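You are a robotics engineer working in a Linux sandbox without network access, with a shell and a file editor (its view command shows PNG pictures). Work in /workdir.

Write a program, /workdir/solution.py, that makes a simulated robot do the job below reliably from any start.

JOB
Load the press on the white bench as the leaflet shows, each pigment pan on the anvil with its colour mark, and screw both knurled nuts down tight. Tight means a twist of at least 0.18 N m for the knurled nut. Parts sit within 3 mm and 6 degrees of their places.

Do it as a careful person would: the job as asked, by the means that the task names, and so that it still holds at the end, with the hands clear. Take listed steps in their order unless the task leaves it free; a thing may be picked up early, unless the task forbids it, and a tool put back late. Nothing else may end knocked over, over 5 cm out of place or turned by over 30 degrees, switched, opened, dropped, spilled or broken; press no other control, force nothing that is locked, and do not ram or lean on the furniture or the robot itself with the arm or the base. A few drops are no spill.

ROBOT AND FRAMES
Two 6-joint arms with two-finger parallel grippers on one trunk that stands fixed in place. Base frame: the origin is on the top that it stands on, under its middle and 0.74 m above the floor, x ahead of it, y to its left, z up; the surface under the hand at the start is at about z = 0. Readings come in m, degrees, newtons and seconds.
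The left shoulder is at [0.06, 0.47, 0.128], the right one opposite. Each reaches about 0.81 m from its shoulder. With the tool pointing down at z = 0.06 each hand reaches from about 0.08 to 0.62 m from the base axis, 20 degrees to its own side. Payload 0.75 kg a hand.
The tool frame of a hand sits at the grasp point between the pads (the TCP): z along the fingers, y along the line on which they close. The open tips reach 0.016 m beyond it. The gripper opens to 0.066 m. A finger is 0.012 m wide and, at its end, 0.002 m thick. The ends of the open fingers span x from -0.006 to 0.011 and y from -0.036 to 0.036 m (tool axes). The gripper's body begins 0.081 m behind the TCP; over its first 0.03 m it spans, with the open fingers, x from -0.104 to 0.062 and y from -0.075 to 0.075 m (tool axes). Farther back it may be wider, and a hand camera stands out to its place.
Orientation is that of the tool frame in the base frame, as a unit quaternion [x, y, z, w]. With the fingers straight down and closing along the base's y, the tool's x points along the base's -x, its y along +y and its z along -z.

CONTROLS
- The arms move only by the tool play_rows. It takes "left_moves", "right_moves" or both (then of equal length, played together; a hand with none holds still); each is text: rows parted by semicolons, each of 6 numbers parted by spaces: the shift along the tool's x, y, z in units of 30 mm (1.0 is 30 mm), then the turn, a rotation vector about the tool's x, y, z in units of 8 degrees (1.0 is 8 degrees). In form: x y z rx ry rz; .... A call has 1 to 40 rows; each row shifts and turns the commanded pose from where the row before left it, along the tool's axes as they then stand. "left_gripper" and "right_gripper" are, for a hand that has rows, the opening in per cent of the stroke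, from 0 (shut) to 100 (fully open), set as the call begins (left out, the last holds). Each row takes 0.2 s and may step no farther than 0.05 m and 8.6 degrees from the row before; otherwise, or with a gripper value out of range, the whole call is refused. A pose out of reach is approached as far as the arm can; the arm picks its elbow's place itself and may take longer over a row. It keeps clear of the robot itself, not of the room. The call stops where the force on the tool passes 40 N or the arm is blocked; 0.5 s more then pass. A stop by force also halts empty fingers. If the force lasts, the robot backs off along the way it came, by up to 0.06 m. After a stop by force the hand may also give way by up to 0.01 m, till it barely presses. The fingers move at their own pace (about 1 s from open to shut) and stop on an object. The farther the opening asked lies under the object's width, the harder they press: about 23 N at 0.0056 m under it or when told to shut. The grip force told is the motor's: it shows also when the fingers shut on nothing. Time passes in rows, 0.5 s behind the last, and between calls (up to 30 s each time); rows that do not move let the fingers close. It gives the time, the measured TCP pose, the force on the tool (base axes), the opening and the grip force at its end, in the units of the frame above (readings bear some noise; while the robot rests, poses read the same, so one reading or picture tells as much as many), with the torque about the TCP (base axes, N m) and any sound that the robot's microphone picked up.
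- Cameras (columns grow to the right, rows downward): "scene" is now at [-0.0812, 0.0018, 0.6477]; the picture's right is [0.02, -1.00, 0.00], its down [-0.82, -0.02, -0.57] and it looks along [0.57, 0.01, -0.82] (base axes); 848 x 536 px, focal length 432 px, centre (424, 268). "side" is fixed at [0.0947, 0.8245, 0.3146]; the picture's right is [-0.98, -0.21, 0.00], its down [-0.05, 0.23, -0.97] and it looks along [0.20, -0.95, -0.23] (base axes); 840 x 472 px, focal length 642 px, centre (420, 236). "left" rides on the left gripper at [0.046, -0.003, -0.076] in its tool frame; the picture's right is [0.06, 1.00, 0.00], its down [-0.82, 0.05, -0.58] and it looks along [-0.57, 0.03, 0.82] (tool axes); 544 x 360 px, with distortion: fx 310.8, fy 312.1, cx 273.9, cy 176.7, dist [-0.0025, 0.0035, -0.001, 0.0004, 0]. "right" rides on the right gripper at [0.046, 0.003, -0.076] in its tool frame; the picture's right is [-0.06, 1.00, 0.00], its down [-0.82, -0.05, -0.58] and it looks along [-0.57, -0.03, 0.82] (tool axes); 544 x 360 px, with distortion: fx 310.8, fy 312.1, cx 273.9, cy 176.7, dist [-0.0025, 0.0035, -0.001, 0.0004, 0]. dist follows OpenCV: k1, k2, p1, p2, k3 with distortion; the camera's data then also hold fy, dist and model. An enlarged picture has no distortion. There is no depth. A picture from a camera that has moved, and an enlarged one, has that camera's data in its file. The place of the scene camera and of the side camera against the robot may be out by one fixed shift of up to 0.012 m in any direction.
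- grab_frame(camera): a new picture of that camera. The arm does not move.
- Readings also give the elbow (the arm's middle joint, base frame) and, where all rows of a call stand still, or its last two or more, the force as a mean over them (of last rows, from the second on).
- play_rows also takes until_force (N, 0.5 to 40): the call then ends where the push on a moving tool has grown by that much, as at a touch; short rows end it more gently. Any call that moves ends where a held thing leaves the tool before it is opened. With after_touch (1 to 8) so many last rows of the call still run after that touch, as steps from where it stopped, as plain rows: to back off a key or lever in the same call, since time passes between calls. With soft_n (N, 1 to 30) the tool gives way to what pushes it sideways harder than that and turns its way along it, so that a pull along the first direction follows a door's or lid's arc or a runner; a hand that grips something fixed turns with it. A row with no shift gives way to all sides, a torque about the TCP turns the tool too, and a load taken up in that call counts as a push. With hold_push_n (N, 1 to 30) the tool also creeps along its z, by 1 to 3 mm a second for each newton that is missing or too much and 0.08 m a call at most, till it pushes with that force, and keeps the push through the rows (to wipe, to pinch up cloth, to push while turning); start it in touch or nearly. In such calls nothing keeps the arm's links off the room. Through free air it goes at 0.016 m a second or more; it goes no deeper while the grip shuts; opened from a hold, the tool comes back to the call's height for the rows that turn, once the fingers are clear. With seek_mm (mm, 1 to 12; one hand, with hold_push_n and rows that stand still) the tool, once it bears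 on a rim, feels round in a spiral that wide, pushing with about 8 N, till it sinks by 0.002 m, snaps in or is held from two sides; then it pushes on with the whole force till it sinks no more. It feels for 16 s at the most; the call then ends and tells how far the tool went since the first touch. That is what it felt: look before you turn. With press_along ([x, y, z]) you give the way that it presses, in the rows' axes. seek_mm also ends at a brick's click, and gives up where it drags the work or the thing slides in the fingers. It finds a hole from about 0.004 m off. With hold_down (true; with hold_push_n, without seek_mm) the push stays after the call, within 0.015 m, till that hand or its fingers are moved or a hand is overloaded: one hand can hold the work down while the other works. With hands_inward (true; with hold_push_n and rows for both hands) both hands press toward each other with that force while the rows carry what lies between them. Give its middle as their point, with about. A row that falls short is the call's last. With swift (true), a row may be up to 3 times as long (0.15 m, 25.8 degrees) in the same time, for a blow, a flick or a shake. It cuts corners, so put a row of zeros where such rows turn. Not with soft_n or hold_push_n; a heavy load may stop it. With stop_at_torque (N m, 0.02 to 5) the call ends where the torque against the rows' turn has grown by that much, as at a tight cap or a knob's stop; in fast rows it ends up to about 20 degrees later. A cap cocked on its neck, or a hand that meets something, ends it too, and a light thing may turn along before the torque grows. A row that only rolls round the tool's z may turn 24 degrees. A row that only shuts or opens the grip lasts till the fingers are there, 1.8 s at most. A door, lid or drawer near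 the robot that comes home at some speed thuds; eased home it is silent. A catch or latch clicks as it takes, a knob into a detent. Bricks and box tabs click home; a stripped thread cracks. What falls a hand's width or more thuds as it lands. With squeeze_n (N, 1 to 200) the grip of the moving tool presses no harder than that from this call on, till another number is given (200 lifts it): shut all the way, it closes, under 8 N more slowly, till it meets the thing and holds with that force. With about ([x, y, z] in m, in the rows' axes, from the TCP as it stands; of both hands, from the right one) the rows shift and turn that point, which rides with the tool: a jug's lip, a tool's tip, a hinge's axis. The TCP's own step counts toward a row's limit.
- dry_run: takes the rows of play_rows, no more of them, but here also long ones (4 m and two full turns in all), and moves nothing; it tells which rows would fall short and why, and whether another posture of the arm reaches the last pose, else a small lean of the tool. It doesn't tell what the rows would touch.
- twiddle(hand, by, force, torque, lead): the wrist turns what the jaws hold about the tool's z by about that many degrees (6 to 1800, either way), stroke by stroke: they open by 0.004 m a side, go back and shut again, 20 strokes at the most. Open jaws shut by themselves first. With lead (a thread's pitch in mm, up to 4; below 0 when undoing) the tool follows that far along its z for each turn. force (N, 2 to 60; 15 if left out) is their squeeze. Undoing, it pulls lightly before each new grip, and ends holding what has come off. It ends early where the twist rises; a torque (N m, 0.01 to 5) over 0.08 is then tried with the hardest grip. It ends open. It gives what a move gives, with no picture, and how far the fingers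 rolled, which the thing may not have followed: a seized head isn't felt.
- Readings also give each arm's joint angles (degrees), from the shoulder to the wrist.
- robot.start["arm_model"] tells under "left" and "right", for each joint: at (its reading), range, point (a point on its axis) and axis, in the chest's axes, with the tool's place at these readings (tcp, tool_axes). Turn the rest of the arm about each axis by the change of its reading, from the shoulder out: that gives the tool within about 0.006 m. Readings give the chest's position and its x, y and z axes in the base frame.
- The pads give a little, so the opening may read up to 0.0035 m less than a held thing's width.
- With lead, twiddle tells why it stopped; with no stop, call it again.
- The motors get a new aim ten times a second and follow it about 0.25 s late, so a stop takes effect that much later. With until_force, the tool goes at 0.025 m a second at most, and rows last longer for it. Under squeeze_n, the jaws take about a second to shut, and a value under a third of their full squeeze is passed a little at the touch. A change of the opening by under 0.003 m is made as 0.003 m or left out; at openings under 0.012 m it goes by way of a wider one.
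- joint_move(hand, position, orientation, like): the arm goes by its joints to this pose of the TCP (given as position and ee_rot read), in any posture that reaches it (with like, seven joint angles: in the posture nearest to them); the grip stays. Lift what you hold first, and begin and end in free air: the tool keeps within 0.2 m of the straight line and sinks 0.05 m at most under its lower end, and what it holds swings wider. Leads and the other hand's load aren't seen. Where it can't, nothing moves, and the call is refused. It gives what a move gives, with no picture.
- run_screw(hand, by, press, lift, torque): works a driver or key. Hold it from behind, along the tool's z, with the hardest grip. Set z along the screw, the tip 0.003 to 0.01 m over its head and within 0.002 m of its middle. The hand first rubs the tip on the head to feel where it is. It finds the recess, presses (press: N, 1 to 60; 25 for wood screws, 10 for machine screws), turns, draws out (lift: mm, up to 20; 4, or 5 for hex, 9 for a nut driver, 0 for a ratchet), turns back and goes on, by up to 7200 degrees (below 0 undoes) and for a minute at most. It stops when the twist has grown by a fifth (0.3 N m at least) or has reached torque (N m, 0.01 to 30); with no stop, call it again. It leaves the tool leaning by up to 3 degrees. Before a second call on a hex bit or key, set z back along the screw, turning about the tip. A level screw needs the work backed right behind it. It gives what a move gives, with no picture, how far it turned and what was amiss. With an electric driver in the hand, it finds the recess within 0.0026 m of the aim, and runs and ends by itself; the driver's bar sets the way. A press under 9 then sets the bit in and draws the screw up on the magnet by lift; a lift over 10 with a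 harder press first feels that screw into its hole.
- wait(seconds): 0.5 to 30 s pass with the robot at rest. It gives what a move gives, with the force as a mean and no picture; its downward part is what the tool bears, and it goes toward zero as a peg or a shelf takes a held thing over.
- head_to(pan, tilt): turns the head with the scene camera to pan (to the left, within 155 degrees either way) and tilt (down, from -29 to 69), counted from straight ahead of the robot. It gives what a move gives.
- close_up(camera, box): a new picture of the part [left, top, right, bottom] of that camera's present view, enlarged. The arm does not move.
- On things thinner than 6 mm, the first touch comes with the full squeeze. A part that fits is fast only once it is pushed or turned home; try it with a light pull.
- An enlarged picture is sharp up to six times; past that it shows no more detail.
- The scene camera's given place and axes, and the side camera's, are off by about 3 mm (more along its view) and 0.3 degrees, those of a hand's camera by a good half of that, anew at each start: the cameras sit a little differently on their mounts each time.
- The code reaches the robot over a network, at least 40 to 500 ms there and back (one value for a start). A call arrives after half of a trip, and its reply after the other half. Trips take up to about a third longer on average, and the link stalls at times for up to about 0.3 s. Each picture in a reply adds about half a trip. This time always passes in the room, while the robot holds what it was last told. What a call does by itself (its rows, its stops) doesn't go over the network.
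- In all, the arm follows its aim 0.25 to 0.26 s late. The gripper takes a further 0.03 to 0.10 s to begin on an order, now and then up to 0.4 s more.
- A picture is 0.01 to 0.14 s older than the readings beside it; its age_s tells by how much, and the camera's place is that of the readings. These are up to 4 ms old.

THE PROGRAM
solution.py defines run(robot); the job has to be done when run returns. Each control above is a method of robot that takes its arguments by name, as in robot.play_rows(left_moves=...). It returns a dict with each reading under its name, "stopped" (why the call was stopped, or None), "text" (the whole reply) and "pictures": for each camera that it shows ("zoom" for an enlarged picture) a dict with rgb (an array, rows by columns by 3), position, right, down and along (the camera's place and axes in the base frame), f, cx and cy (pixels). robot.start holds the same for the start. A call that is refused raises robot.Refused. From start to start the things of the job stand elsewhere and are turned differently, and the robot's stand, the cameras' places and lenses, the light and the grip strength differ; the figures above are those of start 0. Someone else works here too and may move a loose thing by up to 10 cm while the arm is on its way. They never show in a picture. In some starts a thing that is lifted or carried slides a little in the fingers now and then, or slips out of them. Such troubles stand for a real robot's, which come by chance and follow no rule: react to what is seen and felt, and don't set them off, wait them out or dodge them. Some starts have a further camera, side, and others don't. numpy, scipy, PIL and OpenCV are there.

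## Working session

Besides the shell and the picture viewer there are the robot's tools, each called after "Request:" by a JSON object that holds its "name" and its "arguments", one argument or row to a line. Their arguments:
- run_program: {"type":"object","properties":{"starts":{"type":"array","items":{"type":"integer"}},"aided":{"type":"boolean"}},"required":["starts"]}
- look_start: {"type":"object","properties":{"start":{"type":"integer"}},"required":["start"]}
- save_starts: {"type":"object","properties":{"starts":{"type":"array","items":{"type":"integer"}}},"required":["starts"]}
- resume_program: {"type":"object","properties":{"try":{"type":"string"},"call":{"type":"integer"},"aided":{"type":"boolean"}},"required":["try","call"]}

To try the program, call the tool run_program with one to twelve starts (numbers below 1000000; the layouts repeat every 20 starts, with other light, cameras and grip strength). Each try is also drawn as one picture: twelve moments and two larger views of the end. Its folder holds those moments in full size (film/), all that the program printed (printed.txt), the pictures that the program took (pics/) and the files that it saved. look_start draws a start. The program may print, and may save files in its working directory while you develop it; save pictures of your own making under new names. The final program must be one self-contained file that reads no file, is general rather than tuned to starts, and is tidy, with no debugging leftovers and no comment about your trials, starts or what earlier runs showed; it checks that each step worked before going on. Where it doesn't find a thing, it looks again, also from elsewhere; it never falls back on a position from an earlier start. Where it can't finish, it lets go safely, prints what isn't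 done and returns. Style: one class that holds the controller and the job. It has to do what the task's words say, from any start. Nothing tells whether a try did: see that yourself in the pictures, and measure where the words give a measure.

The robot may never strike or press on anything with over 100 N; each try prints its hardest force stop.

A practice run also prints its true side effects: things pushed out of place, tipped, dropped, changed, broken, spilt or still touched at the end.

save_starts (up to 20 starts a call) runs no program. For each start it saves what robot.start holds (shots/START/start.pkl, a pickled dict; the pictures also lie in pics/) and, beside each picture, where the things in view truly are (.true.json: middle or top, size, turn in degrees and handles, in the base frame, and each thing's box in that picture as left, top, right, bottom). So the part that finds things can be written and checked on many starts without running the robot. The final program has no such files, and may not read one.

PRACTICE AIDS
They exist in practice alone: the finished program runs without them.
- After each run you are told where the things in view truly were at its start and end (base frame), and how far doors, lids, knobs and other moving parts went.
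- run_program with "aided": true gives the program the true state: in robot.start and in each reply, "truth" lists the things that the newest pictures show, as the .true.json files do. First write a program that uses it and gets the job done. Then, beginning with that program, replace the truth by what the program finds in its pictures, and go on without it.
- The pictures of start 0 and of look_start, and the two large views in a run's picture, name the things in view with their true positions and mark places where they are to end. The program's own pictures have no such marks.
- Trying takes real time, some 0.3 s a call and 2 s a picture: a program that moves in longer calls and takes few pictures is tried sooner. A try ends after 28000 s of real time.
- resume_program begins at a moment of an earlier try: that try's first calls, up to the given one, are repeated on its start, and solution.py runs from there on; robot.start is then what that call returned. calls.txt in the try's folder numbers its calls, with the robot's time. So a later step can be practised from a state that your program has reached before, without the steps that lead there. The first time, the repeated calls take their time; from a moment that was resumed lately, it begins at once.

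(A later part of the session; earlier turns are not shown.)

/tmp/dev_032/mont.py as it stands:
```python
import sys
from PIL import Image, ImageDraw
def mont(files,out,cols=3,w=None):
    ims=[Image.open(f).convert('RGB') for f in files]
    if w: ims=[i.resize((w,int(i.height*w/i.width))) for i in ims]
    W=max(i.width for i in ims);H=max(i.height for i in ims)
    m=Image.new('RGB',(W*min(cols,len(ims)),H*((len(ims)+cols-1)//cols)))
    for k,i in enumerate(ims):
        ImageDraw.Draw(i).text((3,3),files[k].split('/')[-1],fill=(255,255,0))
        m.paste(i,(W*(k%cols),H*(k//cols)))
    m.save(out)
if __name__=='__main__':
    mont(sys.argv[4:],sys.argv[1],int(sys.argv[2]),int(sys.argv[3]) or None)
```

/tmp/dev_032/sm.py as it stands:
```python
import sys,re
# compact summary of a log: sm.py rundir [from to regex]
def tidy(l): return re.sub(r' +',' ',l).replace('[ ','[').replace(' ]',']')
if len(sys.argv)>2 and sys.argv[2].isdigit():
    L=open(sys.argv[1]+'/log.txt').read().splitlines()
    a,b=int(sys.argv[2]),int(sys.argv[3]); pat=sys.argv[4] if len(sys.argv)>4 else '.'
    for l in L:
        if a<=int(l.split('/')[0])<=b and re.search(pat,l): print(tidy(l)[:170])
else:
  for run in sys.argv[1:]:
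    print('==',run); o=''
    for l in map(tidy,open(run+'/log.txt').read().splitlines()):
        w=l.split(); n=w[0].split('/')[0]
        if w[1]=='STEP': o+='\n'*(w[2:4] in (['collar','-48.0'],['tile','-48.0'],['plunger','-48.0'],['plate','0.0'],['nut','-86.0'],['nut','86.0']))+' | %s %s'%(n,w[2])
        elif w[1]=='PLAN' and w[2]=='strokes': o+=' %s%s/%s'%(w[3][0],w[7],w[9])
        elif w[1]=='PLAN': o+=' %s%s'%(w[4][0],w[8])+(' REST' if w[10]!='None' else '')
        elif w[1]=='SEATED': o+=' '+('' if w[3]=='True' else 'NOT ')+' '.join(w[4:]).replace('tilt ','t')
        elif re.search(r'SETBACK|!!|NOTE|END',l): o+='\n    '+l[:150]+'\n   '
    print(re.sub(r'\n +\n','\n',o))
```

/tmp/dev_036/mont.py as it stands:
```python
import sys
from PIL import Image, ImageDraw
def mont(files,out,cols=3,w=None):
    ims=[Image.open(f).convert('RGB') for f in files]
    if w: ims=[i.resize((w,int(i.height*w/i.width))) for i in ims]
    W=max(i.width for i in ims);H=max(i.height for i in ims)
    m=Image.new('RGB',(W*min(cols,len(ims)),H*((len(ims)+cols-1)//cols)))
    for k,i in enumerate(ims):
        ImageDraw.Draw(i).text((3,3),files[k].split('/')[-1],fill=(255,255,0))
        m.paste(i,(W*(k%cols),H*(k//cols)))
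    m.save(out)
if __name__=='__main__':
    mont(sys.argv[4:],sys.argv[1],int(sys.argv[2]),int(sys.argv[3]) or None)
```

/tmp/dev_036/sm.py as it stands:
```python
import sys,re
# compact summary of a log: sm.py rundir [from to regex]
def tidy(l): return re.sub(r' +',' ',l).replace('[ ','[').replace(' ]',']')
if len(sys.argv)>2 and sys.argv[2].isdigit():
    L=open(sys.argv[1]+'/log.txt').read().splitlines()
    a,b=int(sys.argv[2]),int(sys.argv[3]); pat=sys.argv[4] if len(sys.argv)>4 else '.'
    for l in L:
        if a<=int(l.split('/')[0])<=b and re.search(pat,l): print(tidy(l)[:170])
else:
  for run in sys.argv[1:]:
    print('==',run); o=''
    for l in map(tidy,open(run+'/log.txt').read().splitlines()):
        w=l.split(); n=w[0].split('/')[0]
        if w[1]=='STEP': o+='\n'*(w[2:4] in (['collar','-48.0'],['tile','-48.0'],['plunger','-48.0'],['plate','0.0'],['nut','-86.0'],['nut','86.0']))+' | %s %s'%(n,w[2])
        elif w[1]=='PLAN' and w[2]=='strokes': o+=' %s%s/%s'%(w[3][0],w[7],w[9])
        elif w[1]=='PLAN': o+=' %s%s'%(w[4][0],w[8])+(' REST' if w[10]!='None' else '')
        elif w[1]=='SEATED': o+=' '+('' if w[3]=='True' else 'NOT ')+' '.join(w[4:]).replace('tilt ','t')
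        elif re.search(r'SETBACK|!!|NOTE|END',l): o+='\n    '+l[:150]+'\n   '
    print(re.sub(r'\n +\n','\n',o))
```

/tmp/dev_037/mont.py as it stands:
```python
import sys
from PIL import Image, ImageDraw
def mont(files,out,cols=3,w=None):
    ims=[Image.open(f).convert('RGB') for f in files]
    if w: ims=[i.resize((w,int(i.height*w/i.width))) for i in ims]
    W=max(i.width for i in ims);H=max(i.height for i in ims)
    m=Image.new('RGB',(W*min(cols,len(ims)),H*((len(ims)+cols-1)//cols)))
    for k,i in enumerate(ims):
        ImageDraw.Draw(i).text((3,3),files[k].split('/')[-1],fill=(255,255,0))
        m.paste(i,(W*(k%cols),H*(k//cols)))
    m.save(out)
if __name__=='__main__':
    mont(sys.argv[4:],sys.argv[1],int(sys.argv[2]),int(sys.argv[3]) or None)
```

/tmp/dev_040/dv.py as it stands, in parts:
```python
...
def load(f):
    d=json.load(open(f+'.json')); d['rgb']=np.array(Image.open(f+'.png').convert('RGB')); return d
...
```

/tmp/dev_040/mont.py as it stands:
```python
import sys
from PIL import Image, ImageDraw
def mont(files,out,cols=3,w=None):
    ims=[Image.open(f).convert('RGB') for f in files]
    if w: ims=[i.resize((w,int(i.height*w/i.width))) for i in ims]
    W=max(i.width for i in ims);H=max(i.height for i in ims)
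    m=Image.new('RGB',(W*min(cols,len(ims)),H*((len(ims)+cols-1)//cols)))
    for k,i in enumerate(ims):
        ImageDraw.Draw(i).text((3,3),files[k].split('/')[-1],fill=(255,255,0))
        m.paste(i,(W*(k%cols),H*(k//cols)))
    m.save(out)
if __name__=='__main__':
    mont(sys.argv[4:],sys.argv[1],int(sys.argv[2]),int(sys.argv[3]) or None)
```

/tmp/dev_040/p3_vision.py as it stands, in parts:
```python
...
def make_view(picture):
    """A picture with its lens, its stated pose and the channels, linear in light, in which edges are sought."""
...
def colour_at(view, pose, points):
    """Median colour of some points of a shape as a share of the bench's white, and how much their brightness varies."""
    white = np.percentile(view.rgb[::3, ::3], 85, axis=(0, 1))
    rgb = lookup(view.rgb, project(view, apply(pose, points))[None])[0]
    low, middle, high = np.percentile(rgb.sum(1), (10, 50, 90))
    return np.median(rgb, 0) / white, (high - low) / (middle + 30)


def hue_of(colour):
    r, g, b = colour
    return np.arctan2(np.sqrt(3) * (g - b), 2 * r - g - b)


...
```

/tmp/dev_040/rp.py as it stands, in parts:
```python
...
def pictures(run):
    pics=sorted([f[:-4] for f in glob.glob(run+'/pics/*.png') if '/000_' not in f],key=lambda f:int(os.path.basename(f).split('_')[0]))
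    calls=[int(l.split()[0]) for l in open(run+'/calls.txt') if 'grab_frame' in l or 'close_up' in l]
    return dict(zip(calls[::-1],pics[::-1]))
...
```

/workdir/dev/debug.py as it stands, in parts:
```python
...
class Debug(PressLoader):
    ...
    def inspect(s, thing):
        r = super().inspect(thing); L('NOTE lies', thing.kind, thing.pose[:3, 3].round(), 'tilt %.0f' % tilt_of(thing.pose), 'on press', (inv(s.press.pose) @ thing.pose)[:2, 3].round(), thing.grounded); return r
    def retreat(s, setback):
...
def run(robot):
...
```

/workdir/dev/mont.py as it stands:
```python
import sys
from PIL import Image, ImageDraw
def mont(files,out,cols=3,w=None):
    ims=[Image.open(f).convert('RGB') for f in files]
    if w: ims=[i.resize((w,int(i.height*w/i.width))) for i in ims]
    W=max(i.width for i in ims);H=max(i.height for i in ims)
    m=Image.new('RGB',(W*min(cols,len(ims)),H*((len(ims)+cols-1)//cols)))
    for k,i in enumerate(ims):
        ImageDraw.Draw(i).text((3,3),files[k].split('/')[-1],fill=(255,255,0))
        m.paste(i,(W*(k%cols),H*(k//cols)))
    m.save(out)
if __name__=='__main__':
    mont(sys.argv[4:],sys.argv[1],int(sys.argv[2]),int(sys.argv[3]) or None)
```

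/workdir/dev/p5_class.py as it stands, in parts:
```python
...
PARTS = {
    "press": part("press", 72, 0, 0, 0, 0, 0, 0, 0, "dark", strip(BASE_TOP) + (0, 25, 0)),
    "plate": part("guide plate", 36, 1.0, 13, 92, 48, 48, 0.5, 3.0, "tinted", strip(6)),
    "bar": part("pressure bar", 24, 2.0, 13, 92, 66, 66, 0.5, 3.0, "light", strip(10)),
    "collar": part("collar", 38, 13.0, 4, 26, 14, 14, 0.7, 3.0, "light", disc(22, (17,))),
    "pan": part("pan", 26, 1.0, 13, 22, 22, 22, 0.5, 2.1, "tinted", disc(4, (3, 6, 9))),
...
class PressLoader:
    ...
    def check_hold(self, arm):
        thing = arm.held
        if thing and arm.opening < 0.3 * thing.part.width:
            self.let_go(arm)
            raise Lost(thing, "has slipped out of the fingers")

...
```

Request:
{"name": "run_program", "arguments": {
  "starts": [41,42,43,45,47,48,50,51,52,53,54,55]
}}

```text
start 41: the program ran to its end; ended at 1751 s after 816 calls; force stops 0; side effects: none; picture: runs/048_start41/film.png
truly, at the start (base frame, m): three pan press middle [0.287, -0.091, 0.046], turned -18.0 degrees; pan of loose green pigment middle [0.208, 0.081, 0.015], turned -82.0 degrees; die collar middle [0.269, 0.234, 0.015], turned -82.0 degrees; pressing tile middle [0.348, 0.244, 0.014], turned -82.0 degrees; brass plunger middle [0.208, -0.362, 0.021], turned -85.0 degrees; pan of loose purple pigment middle [0.19, 0.223, 0.015], turned -82.0 degrees; die collar middle [0.278, 0.162, 0.015], turned -82.0 degrees; pressing tile middle [0.358, 0.173, 0.014], turned -82.0 degrees; brass plunger middle [0.213, -0.421, 0.021], turned -85.0 degrees; pan of loose orange pigment middle [0.199, 0.152, 0.015], turned -82.0 degrees; die collar middle [0.288, 0.091, 0.015], turned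 -82.0 degrees; pressing tile middle [0.367, 0.102, 0.014], turned -82.0 degrees; brass plunger middle [0.218, -0.481, 0.021], turned -85.0 degrees; guide plate middle [0.33, -0.411, 0.022], turned -85.0 degrees; pressure bar middle [0.397, -0.405, 0.018], turned -85.0 degrees; knurled nut middle [0.262, -0.377, 0.012], turned -85.0 degrees
truly, at the end (base frame, m): three pan press middle [0.287, -0.091, 0.046], turned -18.0 degrees; pan of loose green pigment middle [0.241, -0.078, 0.024], turned 5.0 degrees; die collar middle [0.334, -0.106, 0.025], turned -101.0 degrees; pressing tile middle [0.334, -0.105, 0.029], turned -107.0 degrees; brass plunger middle [0.242, -0.077, 0.049], turned -119.0 degrees; pan of loose purple pigment middle [0.287, -0.091, 0.024], turned -70.0 degrees; die collar middle [0.288, -0.091, 0.025], turned -70.0 degrees; pressing tile middle [0.288, -0.09, 0.029], turned -98.0 degrees; brass plunger middle [0.288, -0.092, 0.049], turned -88.0 degrees; pan of loose orange pigment middle [0.333, -0.106, 0.024], turned -160.0 degrees; die collar middle [0.241, -0.078, 0.025], turned -11.0 degrees; pressing tile middle [0.241, -0.078, 0.029], turned -46.0 degrees; brass plunger middle [0.333, -0.106, 0.049], turned -119.0 degrees; guide plate middle [0.288, -0.091, 0.057], turned 162.0 degrees; pressure bar middle [0.286, -0.091, 0.071], turned 162.0 degrees; knurled nut middle [0.205, -0.065, 0.083], turned -83.0 degrees
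The press is loaded and both nuts are tight.

start 42: the program ran to its end; ended at 1935 s after 818 calls; force stops 0; side effects: none; picture: runs/048_start42/film.png
truly, at the start (base frame, m): three pan press middle [0.31, 0.037, 0.046], turned -107.0 degrees; pan of loose green pigment middle [0.222, 0.251, 0.015], turned -90.0 degrees; die collar middle [0.303, 0.395, 0.015], turned -90.0 degrees; pressing tile middle [0.383, 0.395, 0.014], turned -90.0 degrees; brass plunger middle [0.215, -0.234, 0.021], turned -90.0 degrees; pan of loose purple pigment middle [0.223, 0.395, 0.015], turned -90.0 degrees; die collar middle [0.302, 0.323, 0.015], turned -90.0 degrees; pressing tile middle [0.382, 0.323, 0.014], turned -90.0 degrees; brass plunger middle [0.215, -0.294, 0.021], turned -90.0 degrees; pan of loose orange pigment middle [0.222, 0.323, 0.015], turned -90.0 degrees; die collar middle [0.302, 0.251, 0.015], turned -90.0 degrees; pressing tile middle [0.382, 0.251, 0.014], turned -90.0 degrees; brass plunger middle [0.215, -0.354, 0.021], turned -90.0 degrees; guide plate middle [0.332, -0.294, 0.022], turned -90.0 degrees; pressure bar middle [0.4, -0.294, 0.018], turned -90.0 degrees; knurled nut middle [0.268, -0.254, 0.012], turned -90.0 degrees
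truly, at the end (base frame, m): three pan press middle [0.311, 0.037, 0.046], turned -107.0 degrees; pan of loose green pigment middle [0.325, 0.082, 0.024], turned -157.0 degrees; die collar middle [0.297, -0.009, 0.025], turned -175.0 degrees; pressing tile middle [0.298, -0.009, 0.029], turned 174.0 degrees; brass plunger middle [0.324, 0.082, 0.049], turned -122.0 degrees; pan of loose purple pigment middle [0.31, 0.036, 0.024], turned -153.0 degrees; die collar middle [0.31, 0.036, 0.025], turned -137.0 degrees; pressing tile middle [0.31, 0.035, 0.029], turned -141.0 degrees; brass plunger middle [0.311, 0.037, 0.049], turned -93.0 degrees; pan of loose orange pigment middle [0.297, -0.01, 0.024], turned -167.0 degrees; die collar middle [0.325, 0.082, 0.025], turned -138.0 degrees; pressing tile middle [0.325, 0.082, 0.029], turned -151.0 degrees; brass plunger middle [0.297, -0.008, 0.049], turned -45.0 degrees; guide plate middle [0.311, 0.037, 0.057], turned -107.0 degrees; pressure bar middle [0.31, 0.036, 0.071], turned -107.0 degrees; knurled nut middle [0.336, 0.119, 0.083], turned -28.0 degrees
The press is loaded and both nuts are tight.

start 43: the program ran to its end; ended at 1976 s after 869 calls; force stops 0; side effects: none; picture: runs/048_start43/film.png
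truly, at the start (base frame, m): three pan press middle [0.279, 0.058, 0.046], turned -147.0 degrees; pan of loose green pigment middle [0.212, 0.257, 0.015], turned -97.0 degrees; die collar middle [0.308, 0.391, 0.015], turned -97.0 degrees; pressing tile middle [0.387, 0.382, 0.014], turned -97.0 degrees; brass plunger middle [0.221, -0.198, 0.021], turned -93.0 degrees; pan of loose purple pigment middle [0.228, 0.4, 0.015], turned -97.0 degrees; die collar middle [0.299, 0.32, 0.015], turned -97.0 degrees; pressing tile middle [0.379, 0.31, 0.014], turned -97.0 degrees; brass plunger middle [0.218, -0.258, 0.021], turned -93.0 degrees; pan of loose orange pigment middle [0.22, 0.329, 0.015], turned -97.0 degrees; die collar middle [0.291, 0.248, 0.015], turned -97.0 degrees; pressing tile middle [0.371, 0.239, 0.014], turned -97.0 degrees; brass plunger middle [0.215, -0.318, 0.021], turned -93.0 degrees; guide plate middle [0.335, -0.264, 0.022], turned -93.0 degrees; pressure bar middle [0.403, -0.268, 0.018], turned -93.0 degrees; knurled nut middle [0.273, -0.221, 0.012], turned -93.0 degrees
truly, at the end (base frame, m): three pan press middle [0.28, 0.057, 0.046], turned -147.0 degrees; pan of loose green pigment middle [0.32, 0.083, 0.024], turned -19.0 degrees; die collar middle [0.239, 0.031, 0.025], turned 132.0 degrees; pressing tile middle [0.239, 0.031, 0.029], turned 132.0 degrees; brass plunger middle [0.32, 0.084, 0.049], turned -90.0 degrees; pan of loose purple pigment middle [0.28, 0.057, 0.024], turned 162.0 degrees; die collar middle [0.279, 0.058, 0.025], turned 176.0 degrees; pressing tile middle [0.28, 0.057, 0.029], turned -119.0 degrees; brass plunger middle [0.279, 0.058, 0.049], turned -90.0 degrees; pan of loose orange pigment middle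 [0.239, 0.031, 0.024], turned 146.0 degrees; die collar middle [0.319, 0.083, 0.025], turned 12.0 degrees; pressing tile middle [0.32, 0.083, 0.029], turned -18.0 degrees; brass plunger middle [0.239, 0.032, 0.049], turned -90.0 degrees; guide plate middle [0.279, 0.057, 0.057], turned -147.0 degrees; pressure bar middle [0.28, 0.058, 0.071], turned -147.0 degrees; knurled nut middle [0.352, 0.104, 0.083], turned -42.0 degrees
The press is loaded and both nuts are tight.

start 45: the program ran to its end; ended at 1466 s after 545 calls; force stops 0; side effects: none; picture: runs/048_start45/film.png
truly, at the start (base frame, m): three pan press middle [0.22, 0.0, 0.046], turned -17.0 degrees; pan of loose green pigment middle [0.266, 0.186, 0.015], turned -88.0 degrees; die collar middle [0.342, 0.332, 0.015], turned -88.0 degrees; pressing tile middle [0.422, 0.335, 0.014], turned -88.0 degrees; brass plunger middle [0.262, -0.19, 0.021], turned -90.0 degrees; pan of loose purple pigment middle [0.262, 0.33, 0.015], turned -88.0 degrees; die collar middle [0.344, 0.26, 0.015], turned -88.0 degrees; pressing tile middle [0.424, 0.263, 0.014], turned -88.0 degrees; brass plunger middle [0.262, -0.25, 0.021], turned -90.0 degrees; pan of loose orange pigment middle [0.264, 0.258, 0.015], turned -88.0 degrees; die collar middle [0.346, 0.188, 0.015], turned -88.0 degrees; pressing tile middle [0.426, 0.191, 0.014], turned -88.0 degrees; brass plunger middle [0.262, -0.31, 0.021], turned -90.0 degrees; guide plate middle [0.379, -0.25, 0.022], turned -90.0 degrees; pressure bar middle [0.447, -0.25, 0.018], turned -90.0 degrees; knurled nut middle [0.315, -0.21, 0.012], turned -90.0 degrees
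truly, at the end (base frame, m): three pan press middle [0.22, 0.0, 0.046], turned -17.0 degrees; pan of loose green pigment middle [0.174, 0.016, 0.024], turned -52.0 degrees; die collar middle [0.266, -0.014, 0.025], turned -75.0 degrees; pressing tile middle [0.267, -0.013, 0.029], turned -176.0 degrees; brass plunger middle [0.174, 0.016, 0.049], turned 11.0 degrees; pan of loose purple pigment middle [0.22, 0.0, 0.024], turned -75.0 degrees; die collar middle [0.221, 0.001, 0.025], turned -46.0 degrees; pressing tile middle [0.221, 0.0, 0.029], turned -90.0 degrees; brass plunger middle [0.221, -0.001, 0.049], turned -138.0 degrees; pan of loose orange pigment middle [0.266, -0.013, 0.024], turned -76.0 degrees; die collar middle [0.175, 0.015, 0.025], turned -41.0 degrees; pressing tile middle [0.175, 0.017, 0.029], turned -61.0 degrees; brass plunger middle [0.266, -0.014, 0.049], turned -138.0 degrees; guide plate middle [0.214, -0.059, 0.009], turned 160.0 degrees; pressure bar middle [0.447, -0.25, 0.018], turned -90.0 degrees; knurled nut middle [0.315, -0.21, 0.012], turned -90.0 degrees
Not finished (a guide plate is not to be found). Still to do: guide plate, pressure bar, knurled nut, tightening, knurled nut, tightening, tightening

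start 47: the program ran to its end; ended at 1976 s after 872 calls; force stops 0; side effects: none; picture: runs/048_start47/film.png
truly, at the start (base frame, m): three pan press middle [0.337, 0.082, 0.046], turned 126.0 degrees; pan of loose green pigment middle [0.279, 0.285, 0.015], turned -88.0 degrees; die collar middle [0.353, 0.432, 0.015], turned -88.0 degrees; pressing tile middle [0.433, 0.435, 0.014], turned -88.0 degrees; brass plunger middle [0.264, -0.155, 0.021], turned -87.0 degrees; pan of loose purple pigment middle [0.273, 0.428, 0.015], turned -88.0 degrees; die collar middle [0.356, 0.36, 0.015], turned -88.0 degrees; pressing tile middle [0.436, 0.363, 0.014], turned -88.0 degrees; brass plunger middle [0.267, -0.215, 0.021], turned -87.0 degrees; pan of loose orange pigment middle [0.276, 0.357, 0.015], turned -88.0 degrees; die collar middle [0.359, 0.288, 0.015], turned -88.0 degrees; pressing tile middle [0.439, 0.291, 0.014], turned -88.0 degrees; brass plunger middle [0.271, -0.275, 0.021], turned -87.0 degrees; guide plate middle [0.384, -0.208, 0.022], turned -87.0 degrees; pressure bar middle [0.452, -0.204, 0.018], turned -87.0 degrees; knurled nut middle [0.318, -0.172, 0.012], turned -87.0 degrees
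truly, at the end (base frame, m): three pan press middle [0.337, 0.082, 0.046], turned 126.0 degrees; pan of loose green pigment middle [0.365, 0.043, 0.024], turned -101.0 degrees; die collar middle [0.308, 0.121, 0.025], turned -137.0 degrees; pressing tile middle [0.309, 0.12, 0.029], turned -142.0 degrees; brass plunger middle [0.365, 0.042, 0.049], turned -141.0 degrees; pan of loose purple pigment middle [0.337, 0.082, 0.024], turned -142.0 degrees; die collar middle [0.336, 0.081, 0.025], turned -83.0 degrees; pressing tile middle [0.337, 0.081, 0.029], turned -128.0 degrees; brass plunger middle [0.337, 0.082, 0.049], turned -95.0 degrees; pan of loose orange pigment middle [0.309, 0.121, 0.024], turned -113.0 degrees; die collar middle [0.366, 0.042, 0.025], turned -83.0 degrees; pressing tile middle [0.367, 0.042, 0.029], turned -99.0 degrees; brass plunger middle [0.309, 0.12, 0.049], turned 9.0 degrees; guide plate middle [0.337, 0.081, 0.057], turned -54.0 degrees; pressure bar middle [0.337, 0.082, 0.071], turned -55.0 degrees; knurled nut middle [0.387, 0.012, 0.083], turned -136.0 degrees
The press is loaded and both nuts are tight.

start 48: the program ran to its end; ended at 2127 s after 905 calls; force stops 0; side effects: none; picture: runs/048_start48/film.png
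truly, at the start (base frame, m): three pan press middle [0.308, 0.119, 0.046], turned -18.0 degrees; pan of loose green pigment middle [0.248, 0.284, 0.015], turned -84.0 degrees; die collar middle [0.314, 0.436, 0.015], turned -84.0 degrees; pressing tile middle [0.393, 0.443, 0.014], turned -84.0 degrees; brass plunger middle [0.26, -0.171, 0.021], turned -91.0 degrees; pan of loose purple pigment middle [0.234, 0.428, 0.015], turned -84.0 degrees; die collar middle [0.321, 0.364, 0.015], turned -84.0 degrees; pressing tile middle [0.4, 0.372, 0.014], turned -84.0 degrees; brass plunger middle [0.259, -0.231, 0.021], turned -91.0 degrees; pan of loose orange pigment middle [0.241, 0.356, 0.015], turned -84.0 degrees; die collar middle [0.328, 0.292, 0.015], turned -84.0 degrees; pressing tile middle [0.407, 0.3, 0.014], turned -84.0 degrees; brass plunger middle [0.259, -0.291, 0.021], turned -91.0 degrees; guide plate middle [0.376, -0.232, 0.022], turned -91.0 degrees; pressure bar middle [0.444, -0.233, 0.018], turned -91.0 degrees; knurled nut middle [0.313, -0.192, 0.012], turned -91.0 degrees
truly, at the end (base frame, m): three pan press middle [0.308, 0.119, 0.046], turned -18.0 degrees; pan of loose green pigment middle [0.262, 0.133, 0.024], turned -54.0 degrees; die collar middle [0.354, 0.104, 0.025], turned -87.0 degrees; pressing tile middle [0.354, 0.103, 0.029], turned -101.0 degrees; brass plunger middle [0.262, 0.133, 0.049], turned 11.0 degrees; pan of loose purple pigment middle [0.308, 0.118, 0.024], turned -90.0 degrees; die collar middle [0.308, 0.119, 0.025], turned -42.0 degrees; pressing tile middle [0.308, 0.118, 0.029], turned -102.0 degrees; brass plunger middle [0.308, 0.119, 0.049], turned -4.0 degrees; pan of loose orange pigment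 middle [0.354, 0.104, 0.024], turned -73.0 degrees; die collar middle [0.263, 0.133, 0.025], turned -42.0 degrees; pressing tile middle [0.264, 0.133, 0.029], turned -64.0 degrees; brass plunger middle [0.354, 0.103, 0.049], turned 42.0 degrees; guide plate middle [0.309, 0.118, 0.057], turned -18.0 degrees; pressure bar middle [0.307, 0.118, 0.071], turned -18.0 degrees; knurled nut middle [0.227, 0.145, 0.083], turned -42.0 degrees
The press is loaded and both nuts are tight.

start 50: the program ran to its end; ended at 2254 s after 935 calls; force stops 0; side effects: none; picture: runs/048_start50/film.png
truly, at the start (base frame, m): three pan press middle [0.31, -0.078, 0.046], turned 89.0 degrees; pan of loose green pigment middle [0.21, 0.129, 0.015], turned -83.0 degrees; die collar middle [0.273, 0.281, 0.015], turned -83.0 degrees; pressing tile middle [0.352, 0.29, 0.014], turned -83.0 degrees; brass plunger middle [0.204, -0.293, 0.021], turned -88.0 degrees; pan of loose purple pigment middle [0.193, 0.272, 0.015], turned -83.0 degrees; die collar middle [0.281, 0.209, 0.015], turned -83.0 degrees; pressing tile middle [0.36, 0.219, 0.014], turned -83.0 degrees; brass plunger middle [0.206, -0.353, 0.021], turned -88.0 degrees; pan of loose orange pigment middle [0.201, 0.2, 0.015], turned -83.0 degrees; die collar middle [0.289, 0.138, 0.015], turned -83.0 degrees; pressing tile middle [0.369, 0.147, 0.014], turned -83.0 degrees; brass plunger middle [0.208, -0.413, 0.021], turned -88.0 degrees; guide plate middle [0.323, -0.349, 0.022], turned -88.0 degrees; pressure bar middle [0.391, -0.347, 0.018], turned -88.0 degrees; knurled nut middle [0.258, -0.311, 0.012], turned -88.0 degrees
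truly, at the end (base frame, m): three pan press middle [0.31, -0.078, 0.046], turned 89.0 degrees; pan of loose green pigment middle [0.31, -0.126, 0.024], turned 113.0 degrees; die collar middle [0.311, -0.03, 0.025], turned -130.0 degrees; pressing tile middle [0.312, -0.03, 0.029], turned -142.0 degrees; pan of loose purple pigment middle [0.311, -0.078, 0.024], turned -98.0 degrees; die collar middle [0.31, -0.077, 0.025], turned -75.0 degrees; pressing tile middle [0.311, -0.078, 0.029], turned -99.0 degrees; brass plunger middle [0.311, -0.078, 0.049], turned -74.0 degrees; pan of loose orange pigment middle [0.311, -0.03, 0.024], turned 37.0 degrees; die collar middle [0.31, -0.125, 0.025], turned -99.0 degrees; pressing tile middle [0.169, -0.178, 0.004], turned -107.0 degrees; brass plunger middle [0.31, -0.03, 0.049], turned -14.0 degrees; guide plate middle [0.31, -0.077, 0.057], turned -91.0 degrees; pressure bar middle [0.311, -0.077, 0.071], turned -91.0 degrees; knurled nut middle [0.309, -0.164, 0.083], turned -96.0 degrees; knurled nut middle [0.311, 0.008, 0.083], turned -73.0 degrees
The press is loaded and both nuts are tight.

start 51: the program ran to its end; ended at 1901 s after 800 calls; force stops 0; side effects: none; picture: runs/048_start51/film.png
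truly, at the start (base frame, m): three pan press middle [0.178, -0.074, 0.046], turned 126.0 degrees; pan of loose green pigment middle [0.211, 0.141, 0.015], turned -84.0 degrees; die collar middle [0.277, 0.292, 0.015], turned -84.0 degrees; pressing tile middle [0.356, 0.299, 0.014], turned -84.0 degrees; brass plunger middle [0.212, -0.29, 0.021], turned -90.0 degrees; pan of loose purple pigment middle [0.197, 0.284, 0.015], turned -84.0 degrees; die collar middle [0.283, 0.22, 0.015], turned -84.0 degrees; pressing tile middle [0.363, 0.228, 0.014], turned -84.0 degrees; brass plunger middle [0.212, -0.35, 0.021], turned -90.0 degrees; pan of loose orange pigment middle [0.204, 0.212, 0.015], turned -84.0 degrees; die collar middle [0.29, 0.148, 0.015], turned -84.0 degrees; pressing tile middle [0.37, 0.156, 0.014], turned -84.0 degrees; brass plunger middle [0.212, -0.41, 0.021], turned -90.0 degrees; guide plate middle [0.331, -0.235, 0.022], turned 89.0 degrees; pressure bar middle [0.397, -0.35, 0.018], turned -90.0 degrees; knurled nut middle [0.265, -0.31, 0.012], turned -90.0 degrees
truly, at the end (base frame, m): three pan press middle [0.178, -0.074, 0.046], turned 126.0 degrees; pan of loose green pigment middle [0.206, -0.113, 0.024], turned -97.0 degrees; die collar middle [0.149, -0.035, 0.025], turned -96.0 degrees; pressing tile middle [0.149, -0.036, 0.029], turned -109.0 degrees; brass plunger middle [0.206, -0.113, 0.049], turned -24.0 degrees; pan of loose purple pigment middle [0.178, -0.074, 0.024], turned -124.0 degrees; die collar middle [0.178, -0.074, 0.025], turned -111.0 degrees; pressing tile middle [0.178, -0.075, 0.029], turned -124.0 degrees; brass plunger middle [0.178, -0.074, 0.049], turned -38.0 degrees; pan of loose orange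 pigment middle [0.149, -0.034, 0.024], turned -94.0 degrees; die collar middle [0.205, -0.113, 0.025], turned -93.0 degrees; pressing tile middle [0.206, -0.114, 0.029], turned -111.0 degrees; brass plunger middle [0.15, -0.034, 0.049], turned 22.0 degrees; guide plate middle [0.179, -0.074, 0.057], turned 126.0 degrees; pressure bar middle [0.179, -0.073, 0.071], turned -54.0 degrees; knurled nut middle [0.228, -0.143, 0.083], turned -94.0 degrees
The press is loaded and both nuts are tight.

start 52: the program ran to its end; ended at 1828 s after 840 calls; force stops 0; side effects: none; picture: runs/048_start52/film.png
truly, at the start (base frame, m): three pan press middle [0.327, 0.04, 0.046], turned -63.0 degrees; pan of loose green pigment middle [0.226, 0.252, 0.015], turned -89.0 degrees; die collar middle [0.303, 0.397, 0.015], turned -89.0 degrees; pressing tile middle [0.383, 0.399, 0.014], turned -89.0 degrees; brass plunger middle [0.215, -0.243, 0.021], turned -88.0 degrees; pan of loose purple pigment middle [0.223, 0.395, 0.015], turned -89.0 degrees; die collar middle [0.305, 0.325, 0.015], turned -89.0 degrees; pressing tile middle [0.385, 0.327, 0.014], turned -89.0 degrees; brass plunger middle [0.217, -0.303, 0.021], turned -88.0 degrees; pan of loose orange pigment middle [0.225, 0.323, 0.015], turned -89.0 degrees; die collar middle [0.306, 0.253, 0.015], turned -89.0 degrees; pressing tile middle [0.386, 0.255, 0.014], turned -89.0 degrees; brass plunger middle [0.22, -0.363, 0.021], turned -88.0 degrees; guide plate middle [0.334, -0.298, 0.022], turned -88.0 degrees; pressure bar middle [0.402, -0.295, 0.018], turned -88.0 degrees; knurled nut middle [0.269, -0.261, 0.012], turned -88.0 degrees
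truly, at the end (base frame, m): three pan press middle [0.327, 0.04, 0.046], turned -63.0 degrees; pan of loose green pigment middle [0.306, 0.083, 0.024], turned -103.0 degrees; die collar middle [0.349, -0.003, 0.025], turned -139.0 degrees; pressing tile middle [0.348, -0.003, 0.029], turned -140.0 degrees; brass plunger middle [0.305, 0.082, 0.049], turned -76.0 degrees; pan of loose purple pigment middle [0.327, 0.04, 0.024], turned -121.0 degrees; die collar middle [0.327, 0.04, 0.025], turned -92.0 degrees; pressing tile middle [0.327, 0.039, 0.029], turned -107.0 degrees; brass plunger middle [0.328, 0.04, 0.049], turned -76.0 degrees; pan of loose orange pigment middle [0.349, -0.003, 0.024], turned -106.0 degrees; die collar middle [0.306, 0.083, 0.025], turned -92.0 degrees; pressing tile middle [0.306, 0.083, 0.029], turned -108.0 degrees; brass plunger middle [0.349, -0.003, 0.049], turned -1.0 degrees; guide plate middle [0.327, 0.041, 0.057], turned -63.0 degrees; pressure bar middle [0.327, 0.039, 0.071], turned 117.0 degrees; knurled nut middle [0.288, 0.116, 0.083], turned -42.0 degrees
The press is loaded and both nuts are tight.

start 53: the program ran to its end; ended at 2359 s after 887 calls; force stops 0; side effects: none; picture: runs/048_start53/film.png
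truly, at the start (base frame, m): three pan press middle [0.377, -0.041, 0.046], turned 6.0 degrees; pan of loose green pigment middle [0.25, 0.185, 0.015], turned -84.0 degrees; die collar middle [0.314, 0.337, 0.015], turned -84.0 degrees; pressing tile middle [0.394, 0.345, 0.014], turned -84.0 degrees; brass plunger middle [0.259, -0.246, 0.021], turned -90.0 degrees; pan of loose purple pigment middle [0.235, 0.328, 0.015], turned -84.0 degrees; die collar middle [0.322, 0.265, 0.015], turned -84.0 degrees; pressing tile middle [0.401, 0.274, 0.014], turned -84.0 degrees; brass plunger middle [0.259, -0.306, 0.021], turned -90.0 degrees; pan of loose orange pigment middle [0.242, 0.257, 0.015], turned -84.0 degrees; die collar middle [0.329, 0.194, 0.015], turned -84.0 degrees; pressing tile middle [0.409, 0.202, 0.014], turned -84.0 degrees; brass plunger middle [0.259, -0.366, 0.021], turned -90.0 degrees; guide plate middle [0.372, -0.268, 0.022], turned 85.0 degrees; pressure bar middle [0.444, -0.306, 0.018], turned -90.0 degrees; knurled nut middle [0.312, -0.266, 0.012], turned -90.0 degrees
truly, at the end (base frame, m): three pan press middle [0.377, -0.041, 0.046], turned 6.0 degrees; pan of loose green pigment middle [0.328, -0.045, 0.024], turned -141.0 degrees; die collar middle [0.425, -0.036, 0.025], turned 148.0 degrees; pressing tile middle [0.425, -0.037, 0.029], turned -76.0 degrees; brass plunger middle [0.329, -0.046, 0.049], turned -145.0 degrees; pan of loose purple pigment middle [0.377, -0.04, 0.024], turned -80.0 degrees; die collar middle [0.377, -0.04, 0.025], turned -47.0 degrees; pressing tile middle [0.377, -0.04, 0.029], turned -92.0 degrees; brass plunger middle [0.378, -0.041, 0.049], turned -130.0 degrees; pan of loose orange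 pigment middle [0.425, -0.037, 0.024], turned -92.0 degrees; die collar middle [0.328, -0.046, 0.025], turned -35.0 degrees; pressing tile middle [0.327, -0.046, 0.029], turned -155.0 degrees; brass plunger middle [0.425, -0.037, 0.049], turned -138.0 degrees; guide plate middle [0.378, -0.041, 0.057], turned 6.0 degrees; pressure bar middle [0.377, -0.041, 0.071], turned -175.0 degrees; knurled nut middle [0.291, -0.05, 0.083], turned -94.0 degrees
The press is loaded and both nuts are tight.

start 54: the program ran to its end; ended at 2432 s after 940 calls; force stops 0; side effects: none; picture: runs/048_start54/film.png
truly, at the start (base frame, m): three pan press middle [0.383, 0.061, 0.046], turned -153.0 degrees; pan of loose green pigment middle [0.263, 0.23, 0.015], turned -83.0 degrees; die collar middle [0.326, 0.383, 0.015], turned -83.0 degrees; pressing tile middle [0.405, 0.392, 0.014], turned -83.0 degrees; brass plunger middle [0.269, -0.181, 0.021], turned -91.0 degrees; pan of loose purple pigment middle [0.246, 0.373, 0.015], turned -83.0 degrees; die collar middle [0.334, 0.311, 0.015], turned -83.0 degrees; pressing tile middle [0.414, 0.32, 0.014], turned -83.0 degrees; brass plunger middle [0.268, -0.241, 0.021], turned -91.0 degrees; pan of loose orange pigment middle [0.255, 0.302, 0.015], turned -83.0 degrees; die collar middle [0.343, 0.239, 0.015], turned -83.0 degrees; pressing tile middle [0.422, 0.249, 0.014], turned -83.0 degrees; brass plunger middle [0.267, -0.301, 0.021], turned -91.0 degrees; guide plate middle [0.385, -0.243, 0.022], turned -91.0 degrees; pressure bar middle [0.453, -0.244, 0.018], turned -91.0 degrees; knurled nut middle [0.321, -0.202, 0.012], turned -91.0 degrees
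truly, at the end (base frame, m): three pan press middle [0.384, 0.06, 0.046], turned -153.0 degrees; pan of loose green pigment middle [0.427, 0.081, 0.024], turned -11.0 degrees; die collar middle [0.341, 0.039, 0.025], turned 138.0 degrees; pressing tile middle [0.341, 0.039, 0.029], turned -39.0 degrees; brass plunger middle [0.427, 0.082, 0.049], turned 57.0 degrees; pan of loose purple pigment middle [0.384, 0.06, 0.024], turned -57.0 degrees; die collar middle [0.385, 0.06, 0.025], turned 4.0 degrees; pressing tile middle [0.385, 0.059, 0.029], turned -117.0 degrees; brass plunger middle [0.384, 0.06, 0.049], turned -93.0 degrees; pan of loose orange pigment middle [0.34, 0.039, 0.024], turned 154.0 degrees; die collar middle [0.427, 0.081, 0.025], turned 3.0 degrees; pressing tile middle [0.428, 0.08, 0.029], turned -12.0 degrees; brass plunger middle [0.342, 0.039, 0.049], turned -94.0 degrees; guide plate middle [0.385, 0.06, 0.057], turned 27.0 degrees; pressure bar middle [0.383, 0.06, 0.071], turned 27.0 degrees; knurled nut middle [0.461, 0.099, 0.083], turned -24.0 degrees
The press is loaded and both nuts are tight.

start 55: the program ran to its end; ended at 2395 s after 918 calls; force stops 0; side effects: none; picture: runs/048_start55/film.png
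truly, at the start (base frame, m): three pan press middle [0.328, 0.042, 0.046], turned 125.0 degrees; pan of loose green pigment middle [0.269, 0.261, 0.015], turned -92.0 degrees; die collar middle [0.353, 0.403, 0.015], turned -92.0 degrees; pressing tile middle [0.433, 0.401, 0.014], turned -92.0 degrees; brass plunger middle [0.262, -0.165, 0.021], turned -89.0 degrees; pan of loose purple pigment middle [0.273, 0.405, 0.015], turned -92.0 degrees; die collar middle [0.351, 0.331, 0.015], turned -92.0 degrees; pressing tile middle [0.431, 0.329, 0.014], turned -92.0 degrees; brass plunger middle [0.263, -0.225, 0.021], turned -89.0 degrees; pan of loose orange pigment middle [0.271, 0.333, 0.015], turned -92.0 degrees; die collar middle [0.349, 0.259, 0.015], turned -92.0 degrees; pressing tile middle [0.429, 0.257, 0.014], turned -92.0 degrees; brass plunger middle [0.265, -0.285, 0.021], turned -89.0 degrees; guide plate middle [0.38, -0.223, 0.022], turned -89.0 degrees; pressure bar middle [0.448, -0.221, 0.018], turned -89.0 degrees; knurled nut middle [0.316, -0.184, 0.012], turned -89.0 degrees
truly, at the end (base frame, m): three pan press middle [0.328, 0.041, 0.046], turned 125.0 degrees; pan of loose green pigment middle [0.355, 0.002, 0.024], turned -100.0 degrees; die collar middle [0.302, 0.082, 0.025], turned -130.0 degrees; pressing tile middle [0.301, 0.081, 0.029], turned -132.0 degrees; brass plunger middle [0.356, 0.002, 0.049], turned -39.0 degrees; pan of loose purple pigment middle [0.328, 0.042, 0.024], turned -134.0 degrees; die collar middle [0.329, 0.041, 0.025], turned -86.0 degrees; pressing tile middle [0.33, 0.042, 0.029], turned -85.0 degrees; brass plunger middle [0.329, 0.042, 0.049], turned -100.0 degrees; pan of loose orange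 pigment middle [0.301, 0.081, 0.024], turned -113.0 degrees; die collar middle [0.356, 0.001, 0.025], turned -86.0 degrees; pressing tile middle [0.356, 0.001, 0.029], turned -100.0 degrees; brass plunger middle [0.302, 0.083, 0.049], turned -124.0 degrees; guide plate middle [0.328, 0.042, 0.057], turned -56.0 degrees; pressure bar middle [0.33, 0.041, 0.071], turned 125.0 degrees; knurled nut middle [0.377, -0.029, 0.083], turned -109.0 degrees
The press is loaded and both nuts are tight.
```

```bash
cd /workdir/dev; for s in 41 42 43 47 48 51 52 53 54 55; do echo $s $(grep -E "SETBACK|NOTE lies|SEATED.*False|!!" ../runs/048_start$s/log.txt | grep -v "stops so far" | sed -E 's/ +/ /g; s/\/[0-9]+ / /; s/SETBACK the//; s/has slipped out of the fingers/SLIP/; s/NOTE lies//; s/on press.*//' | cut -c1-60 | head -8 | tr '\n' ';'); done; python3 sm.py ../runs/048_start50 0 460 'NOTE|SETBACK|SURVEY|PLAN tile|STEP tile|SEATED tile|!!' | cut -c1-150 | head -24
```

```text
41 425 guide plate has not found both posts;
42 271 SEATED tile False [-2.3 -0.4 4.5] tilt 7.6;280 tile is not in sight;290 tile [302. -14. 30.] tilt 6 ;299 plunger is not in sight;310 plunger [ 293. -186. 6.] tilt 0 ;
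43
47
48
51 132 collar is not in sight;143 collar [313. 143. 4.] tilt 0 ;
52
53 371 plunger is not in sight;382 plunger [ 316. -393. 4.] tilt 0 ;
54 521 SEATED bar False [ 0.2 -1.5 3.3] tilt 4.2;
55 59 !! play_rows stopped in row 26 (left hand): the held thin;63 SEATED pan False [-0.7 -6.8 0.6] tilt 0.6;268 !! play_rows stopped in row 6 (left hand): the held thin;269 tile SLIP;280 tile [438. 365. 8.] tilt 0 ;414 !! play_rows stopped in row 5 (right hand): the held thi;415 plunger SLIP;426 plunger [ 250. -280. 5.] tilt 0 ;
14/29 SURVEY
211/508 STEP tile -48.0
211/508 PLAN tile -48.0 left cost 0.1 lean 0 rest [150. 0.] 3.5s
237/566 PLAN tile -48.0 right cost 0.2 lean 0 rest None 0.2s
247/603 !! play_rows stopped in row 20 (right hand): the held thing left the tool; the commanded pose is now the measured one {}
251/607 SEATED tile True [-2.1 0.6 -0.3] tilt 4.0
251/607 STEP tile 0.0
251/607 PLAN tile 0.0 left cost 2.1 lean 16 rest None 0.5s
284/691 SEATED tile True [1.5 0.1 1.5] tilt 4.4
284/691 STEP tile 48.0
284/691 PLAN tile 48.0 left cost 0.8 lean 8 rest None 0.2s
309/754 SEATED tile True [1.3 -0.4 0.] tilt 2.4
```

```bash
cd /workdir/dev; python3 sm.py ../runs/048_start50 244 251 'see|mv|SEATED|!!|look' | cut -c1-130 | head -24; cd ../runs/048_start50; ls o024[5-9]* o025[01]*; python3 ../../dev/mont.py /tmp/m.png 2 600 o0250.jpg o0251.jpg
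```

```text
246/598 mv 5 z54.8 miss [1.8 -0.1 -0.7 0.1 -0.2 0.] bias [-2.7 1. -0.1 -0. 0.3 -0.] F [1.2 0.9 -7.6] w24.1 post [73. 66. 10.]
247/603 !! play_rows stopped in row 20 (right hand): the held thing left the tool; the commanded pose is now the measured one {}
247/603 mv 19 z137.7 miss [-0.1 2. -7.3 -0.1 -0.2 -0.] bias [0. 0. 0. 0. 0. 0.] F [-2.5 -2.9 -1.7] w0.0 post [76. 78. 35.]
249/607 mv 4 z170.2 miss [0.9 -1. -0.1 0.2 0.2 0.2] bias [0. 0. 0. 0. 0. 0.] F [1.9 1.4 -6.3] w36.0 post [72. 83. 34.]
249/607 look press
250/607 see press ok 0.67/510/6 [-1.7 -3.5 -1.6 -1.3 0.7 -0.1] sd [4.5 4.5 2.4 1. 1. 0.9]
251/607 see tile ok 0.76/48/4z [-2.5 0.7 0.5 -1.1 4.3 -0.] sd [1.7 1.5 2.3 3. 3. 1.]
251/607 SEATED tile True [-2.1 0.6 -0.3] tilt 4.0
o0250.jpg
o0251.jpgls: cannot access 'o024[5-9]*': No such file or directory
```

View /tmp/m.png

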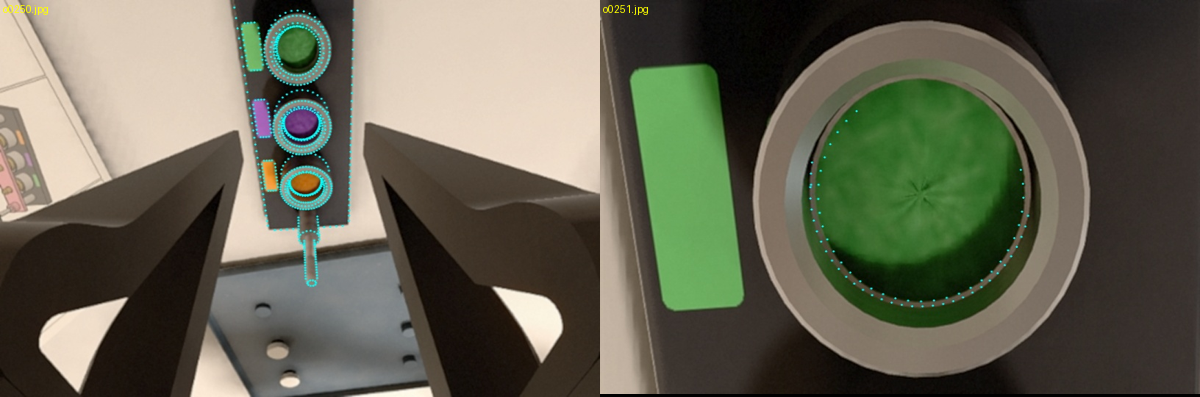

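```bash
cd /workdir/dev; cat > t20.py <<'E'
# face colours at the seat checks
from rp import *
from multiprocessing import Pool
def one(run):
    cv2.setNumThreads(1); P=pictures(run); out=[]
    ns={int(l.split('/')[0]):l.split()[2] for l in open(run+'/log.txt') if ' SEATED ' in l and 'down' not in l}
    for o in pickle.load(open(run+'/obs.pkl','rb')):
        if ns.get(o['n'])==o['kind'] and o['ok'] and o['n'] in P:
            v=make_view(load(P[o['n']])); c,m=colour_at(v,o['pose'],PARTS[o['kind']].face)
            out.append((o['kind'],c.max()/(1.45*c.min()+0.04),run[8:],o['n'],c.round(2).tolist(),np.degrees(hue_of(c))))
    return out
if __name__=='__main__':
    R=sum(Pool(2).map(one,glob.glob('../runs/048_*')+glob.glob('../runs/03[678]_*')),[])
    for k in PARTS:
        r=sorted(x[1:] for x in R if x[0]==k)
        if r: print(k,len(r),'low',['%.2f'%x[0] for x in r[:4]],'high',['%.2f'%x[0] for x in r[-4:]],r[-1][1:4] if PARTS[k].shade in('light','dark') else r[0][1:4])
    print(sorted(round(x[5]) for x in R if x[0]=='pan')[::5])
E
python3 t20.py | tr -d "'"
```

```text
plate 32 low [0.81, 0.82, 0.83, 0.90] high [1.11, 1.11, 1.14, 1.19] (036_start31, 433, [1.0, 0.8299999833106995, 0.8999999761581421])
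bar 30 low [0.67, 0.67, 0.68, 0.69] high [0.75, 0.75, 0.76, 0.80] (037_start34, 540, [0.6299999952316284, 0.5400000214576721, 0.5099999904632568])
collar 90 low [0.68, 0.68, 0.68, 0.68] high [1.10, 1.12, 1.14, 1.18] (048_start47, 173, [0.699999988079071, 0.8399999737739563, 0.4699999988079071])
pan 92 low [0.69, 0.70, 0.71, 0.72] high [4.87, 4.91, 5.11, 5.61] (048_start50, 57, [1.0099999904632568, 1.0299999713897705, 1.0])
plunger 92 low [3.77, 3.92, 4.20, 4.23] high [9.85, 10.33, 10.80, 11.04] (048_start48, 425, [0.4300000071525574, 0.23000000417232513, 0.05000000074505806])
tile 89 low [0.67, 0.67, 0.67, 0.67] high [0.80, 0.83, 0.85, 1.57] (048_start50, 251, [0.36000001430511475, 0.8500000238418579, 0.3499999940395355])
nut 56 low [0.58, 0.58, 0.60, 0.60] high [0.73, 0.73, 0.76, 0.82] (037_start35, 495, [0.20000000298023224, 0.17000000178813934, 0.14000000059604645])
[-89, -75, -73, -71, -68, -66, -60, 54, 55, 56, 56, 58, 59, 90, 98, 105, 115, 123, 130]
```

```bash
cd /workdir/dev; python3 sm.py ../runs/048_start45 380 500 'NOTE|SETBACK|SURVEY|PLAN|STEP|SEATED|!!|see plate' | cut -c1-150 | head -16; ls ../runs/048_start45/film | head -20 | tr '\n' ' '
```

```text
381/800 see plate ok 0.87/153/1 [-0.3 -1.5 1.4 -0.1 0.2 0.] sd [3.3 3.2 1.8 0.7 0.7 1.1]
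384/808 see plate ok 0.89/152/2 [-0.6 0.1 -0.4 0.1 0.2 -0.1] sd [0.7 0.7 1.1 0.4 0.3 0.2]
388/820 !! play_rows stopped in row 24 (right hand): the held thing left the tool; the commanded pose is now the measured one {'heard': 'thud'}
389/822 SETBACK the guide plate has slipped out of the fingers
390/824 SURVEY
396/830 see plate ok 0.84/256/5z [-4.9 -0.6 -10.2 -0.1 -0.4 -0.] sd [10.2 10.2 1.6 0.2 0.2 3.]
396/830 NOTE found [('plate', [207, -62, 13], 0)]
398/856 see plate ok 0.71/257/3 [-6.1 0.2 -13.4 -0.7 -0. 0.3] sd [4.7 2.8 8.4 4.1 4.1 0.5]
399/856 see plate ok 0.72/253/0 [-0.1 -0.4 0.4 -0. -0. 0.] sd [2. 2.1 2.5 2.1 2. 1.]
399/856 NOTE lies plate [214. -62. 0.] tilt 1 on press [11. -57.] True
399/856 SETBACK the guide plate lies where no hand can take it to its place
400/860 SURVEY
406/866 see plate ok 0.85/255/5z [-4.6 -0.6 -9.5 -0.1 -0.4 -0.] sd [10.2 10.2 1.5 0.2 0.2 3.]
406/866 NOTE found [('plate', [207, -62, 13], 0)]
408/893 see plate ok 0.76/189/3 [-5.7 -0.8 -13.5 -1.1 -0.4 -0.] sd [4.2 1.7 8.3 4. 4.1 0.3]
409/893 see plate ok 0.77/188/0 [-0. -0.3 0.2 -0. 0.1 -0.] sd [2. 2. 2.4 2.1 2.1 1.]
00_0s.png 01_76s.png 02_116s.png 03_191s.png 04_304s.png 05_477s.png 06_660s.png 07_866s.png 08_1005s.png 09_1146s.png 10_1307s.png 11_1466s.png 
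```

```bash
cd /workdir/dev; sed -i "s/c,m=colour_at(v,o\['pose'\],PARTS\[o\['kind'\]\].face)/c=np.median(lookup(v.rgb,project(v,apply(o['pose'],PARTS[o['kind']].face))[None])[0],0)/; s/c.max()\/(1.45\*c.min()+0.04)/np.ptp(c)\/(c.max()+10)/; s/c.round(2).tolist()/c.astype(int).tolist()/" t20.py; python3 t20.py | tr -d "'"; python3 mont.py /tmp/m.png 2 560 ../runs/048_start45/o0396.jpg ../runs/048_start45/o0398.jpg
```

```text
plate 32 low [0.17, 0.18, 0.19, 0.25] high [0.46, 0.47, 0.48, 0.49] (036_start31, 433, [254, 210, 229])
bar 30 low [0.12, 0.12, 0.13, 0.13] high [0.30, 0.33, 0.37, 0.40] (037_start35, 465, [102, 76, 57])
collar 90 low [0.10, 0.11, 0.12, 0.13] high [0.30, 0.30, 0.30, 0.30] (037_start27, 202, [81, 66, 53])
pan 92 low [0.23, 0.48, 0.49, 0.49] high [0.91, 0.91, 0.91, 0.92] (036_start30, 55, [97, 95, 72])
plunger 92 low [0.76, 0.79, 0.80, 0.80] high [0.88, 0.89, 0.89, 0.90] (048_start48, 425, [49, 21, 4])
tile 89 low [0.03, 0.03, 0.06, 0.09] high [0.26, 0.26, 0.27, 0.63] (048_start50, 251, [34, 83, 24])
nut 56 low [0.04, 0.04, 0.05, 0.06] high [0.30, 0.31, 0.41, 0.44] (037_start35, 495, [39, 25, 17])
[-86, -76, -72, -71, -68, -65, -61, 26, 27, 28, 28, 29, 30, 103, 107, 108, 110, 113, 117]
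```

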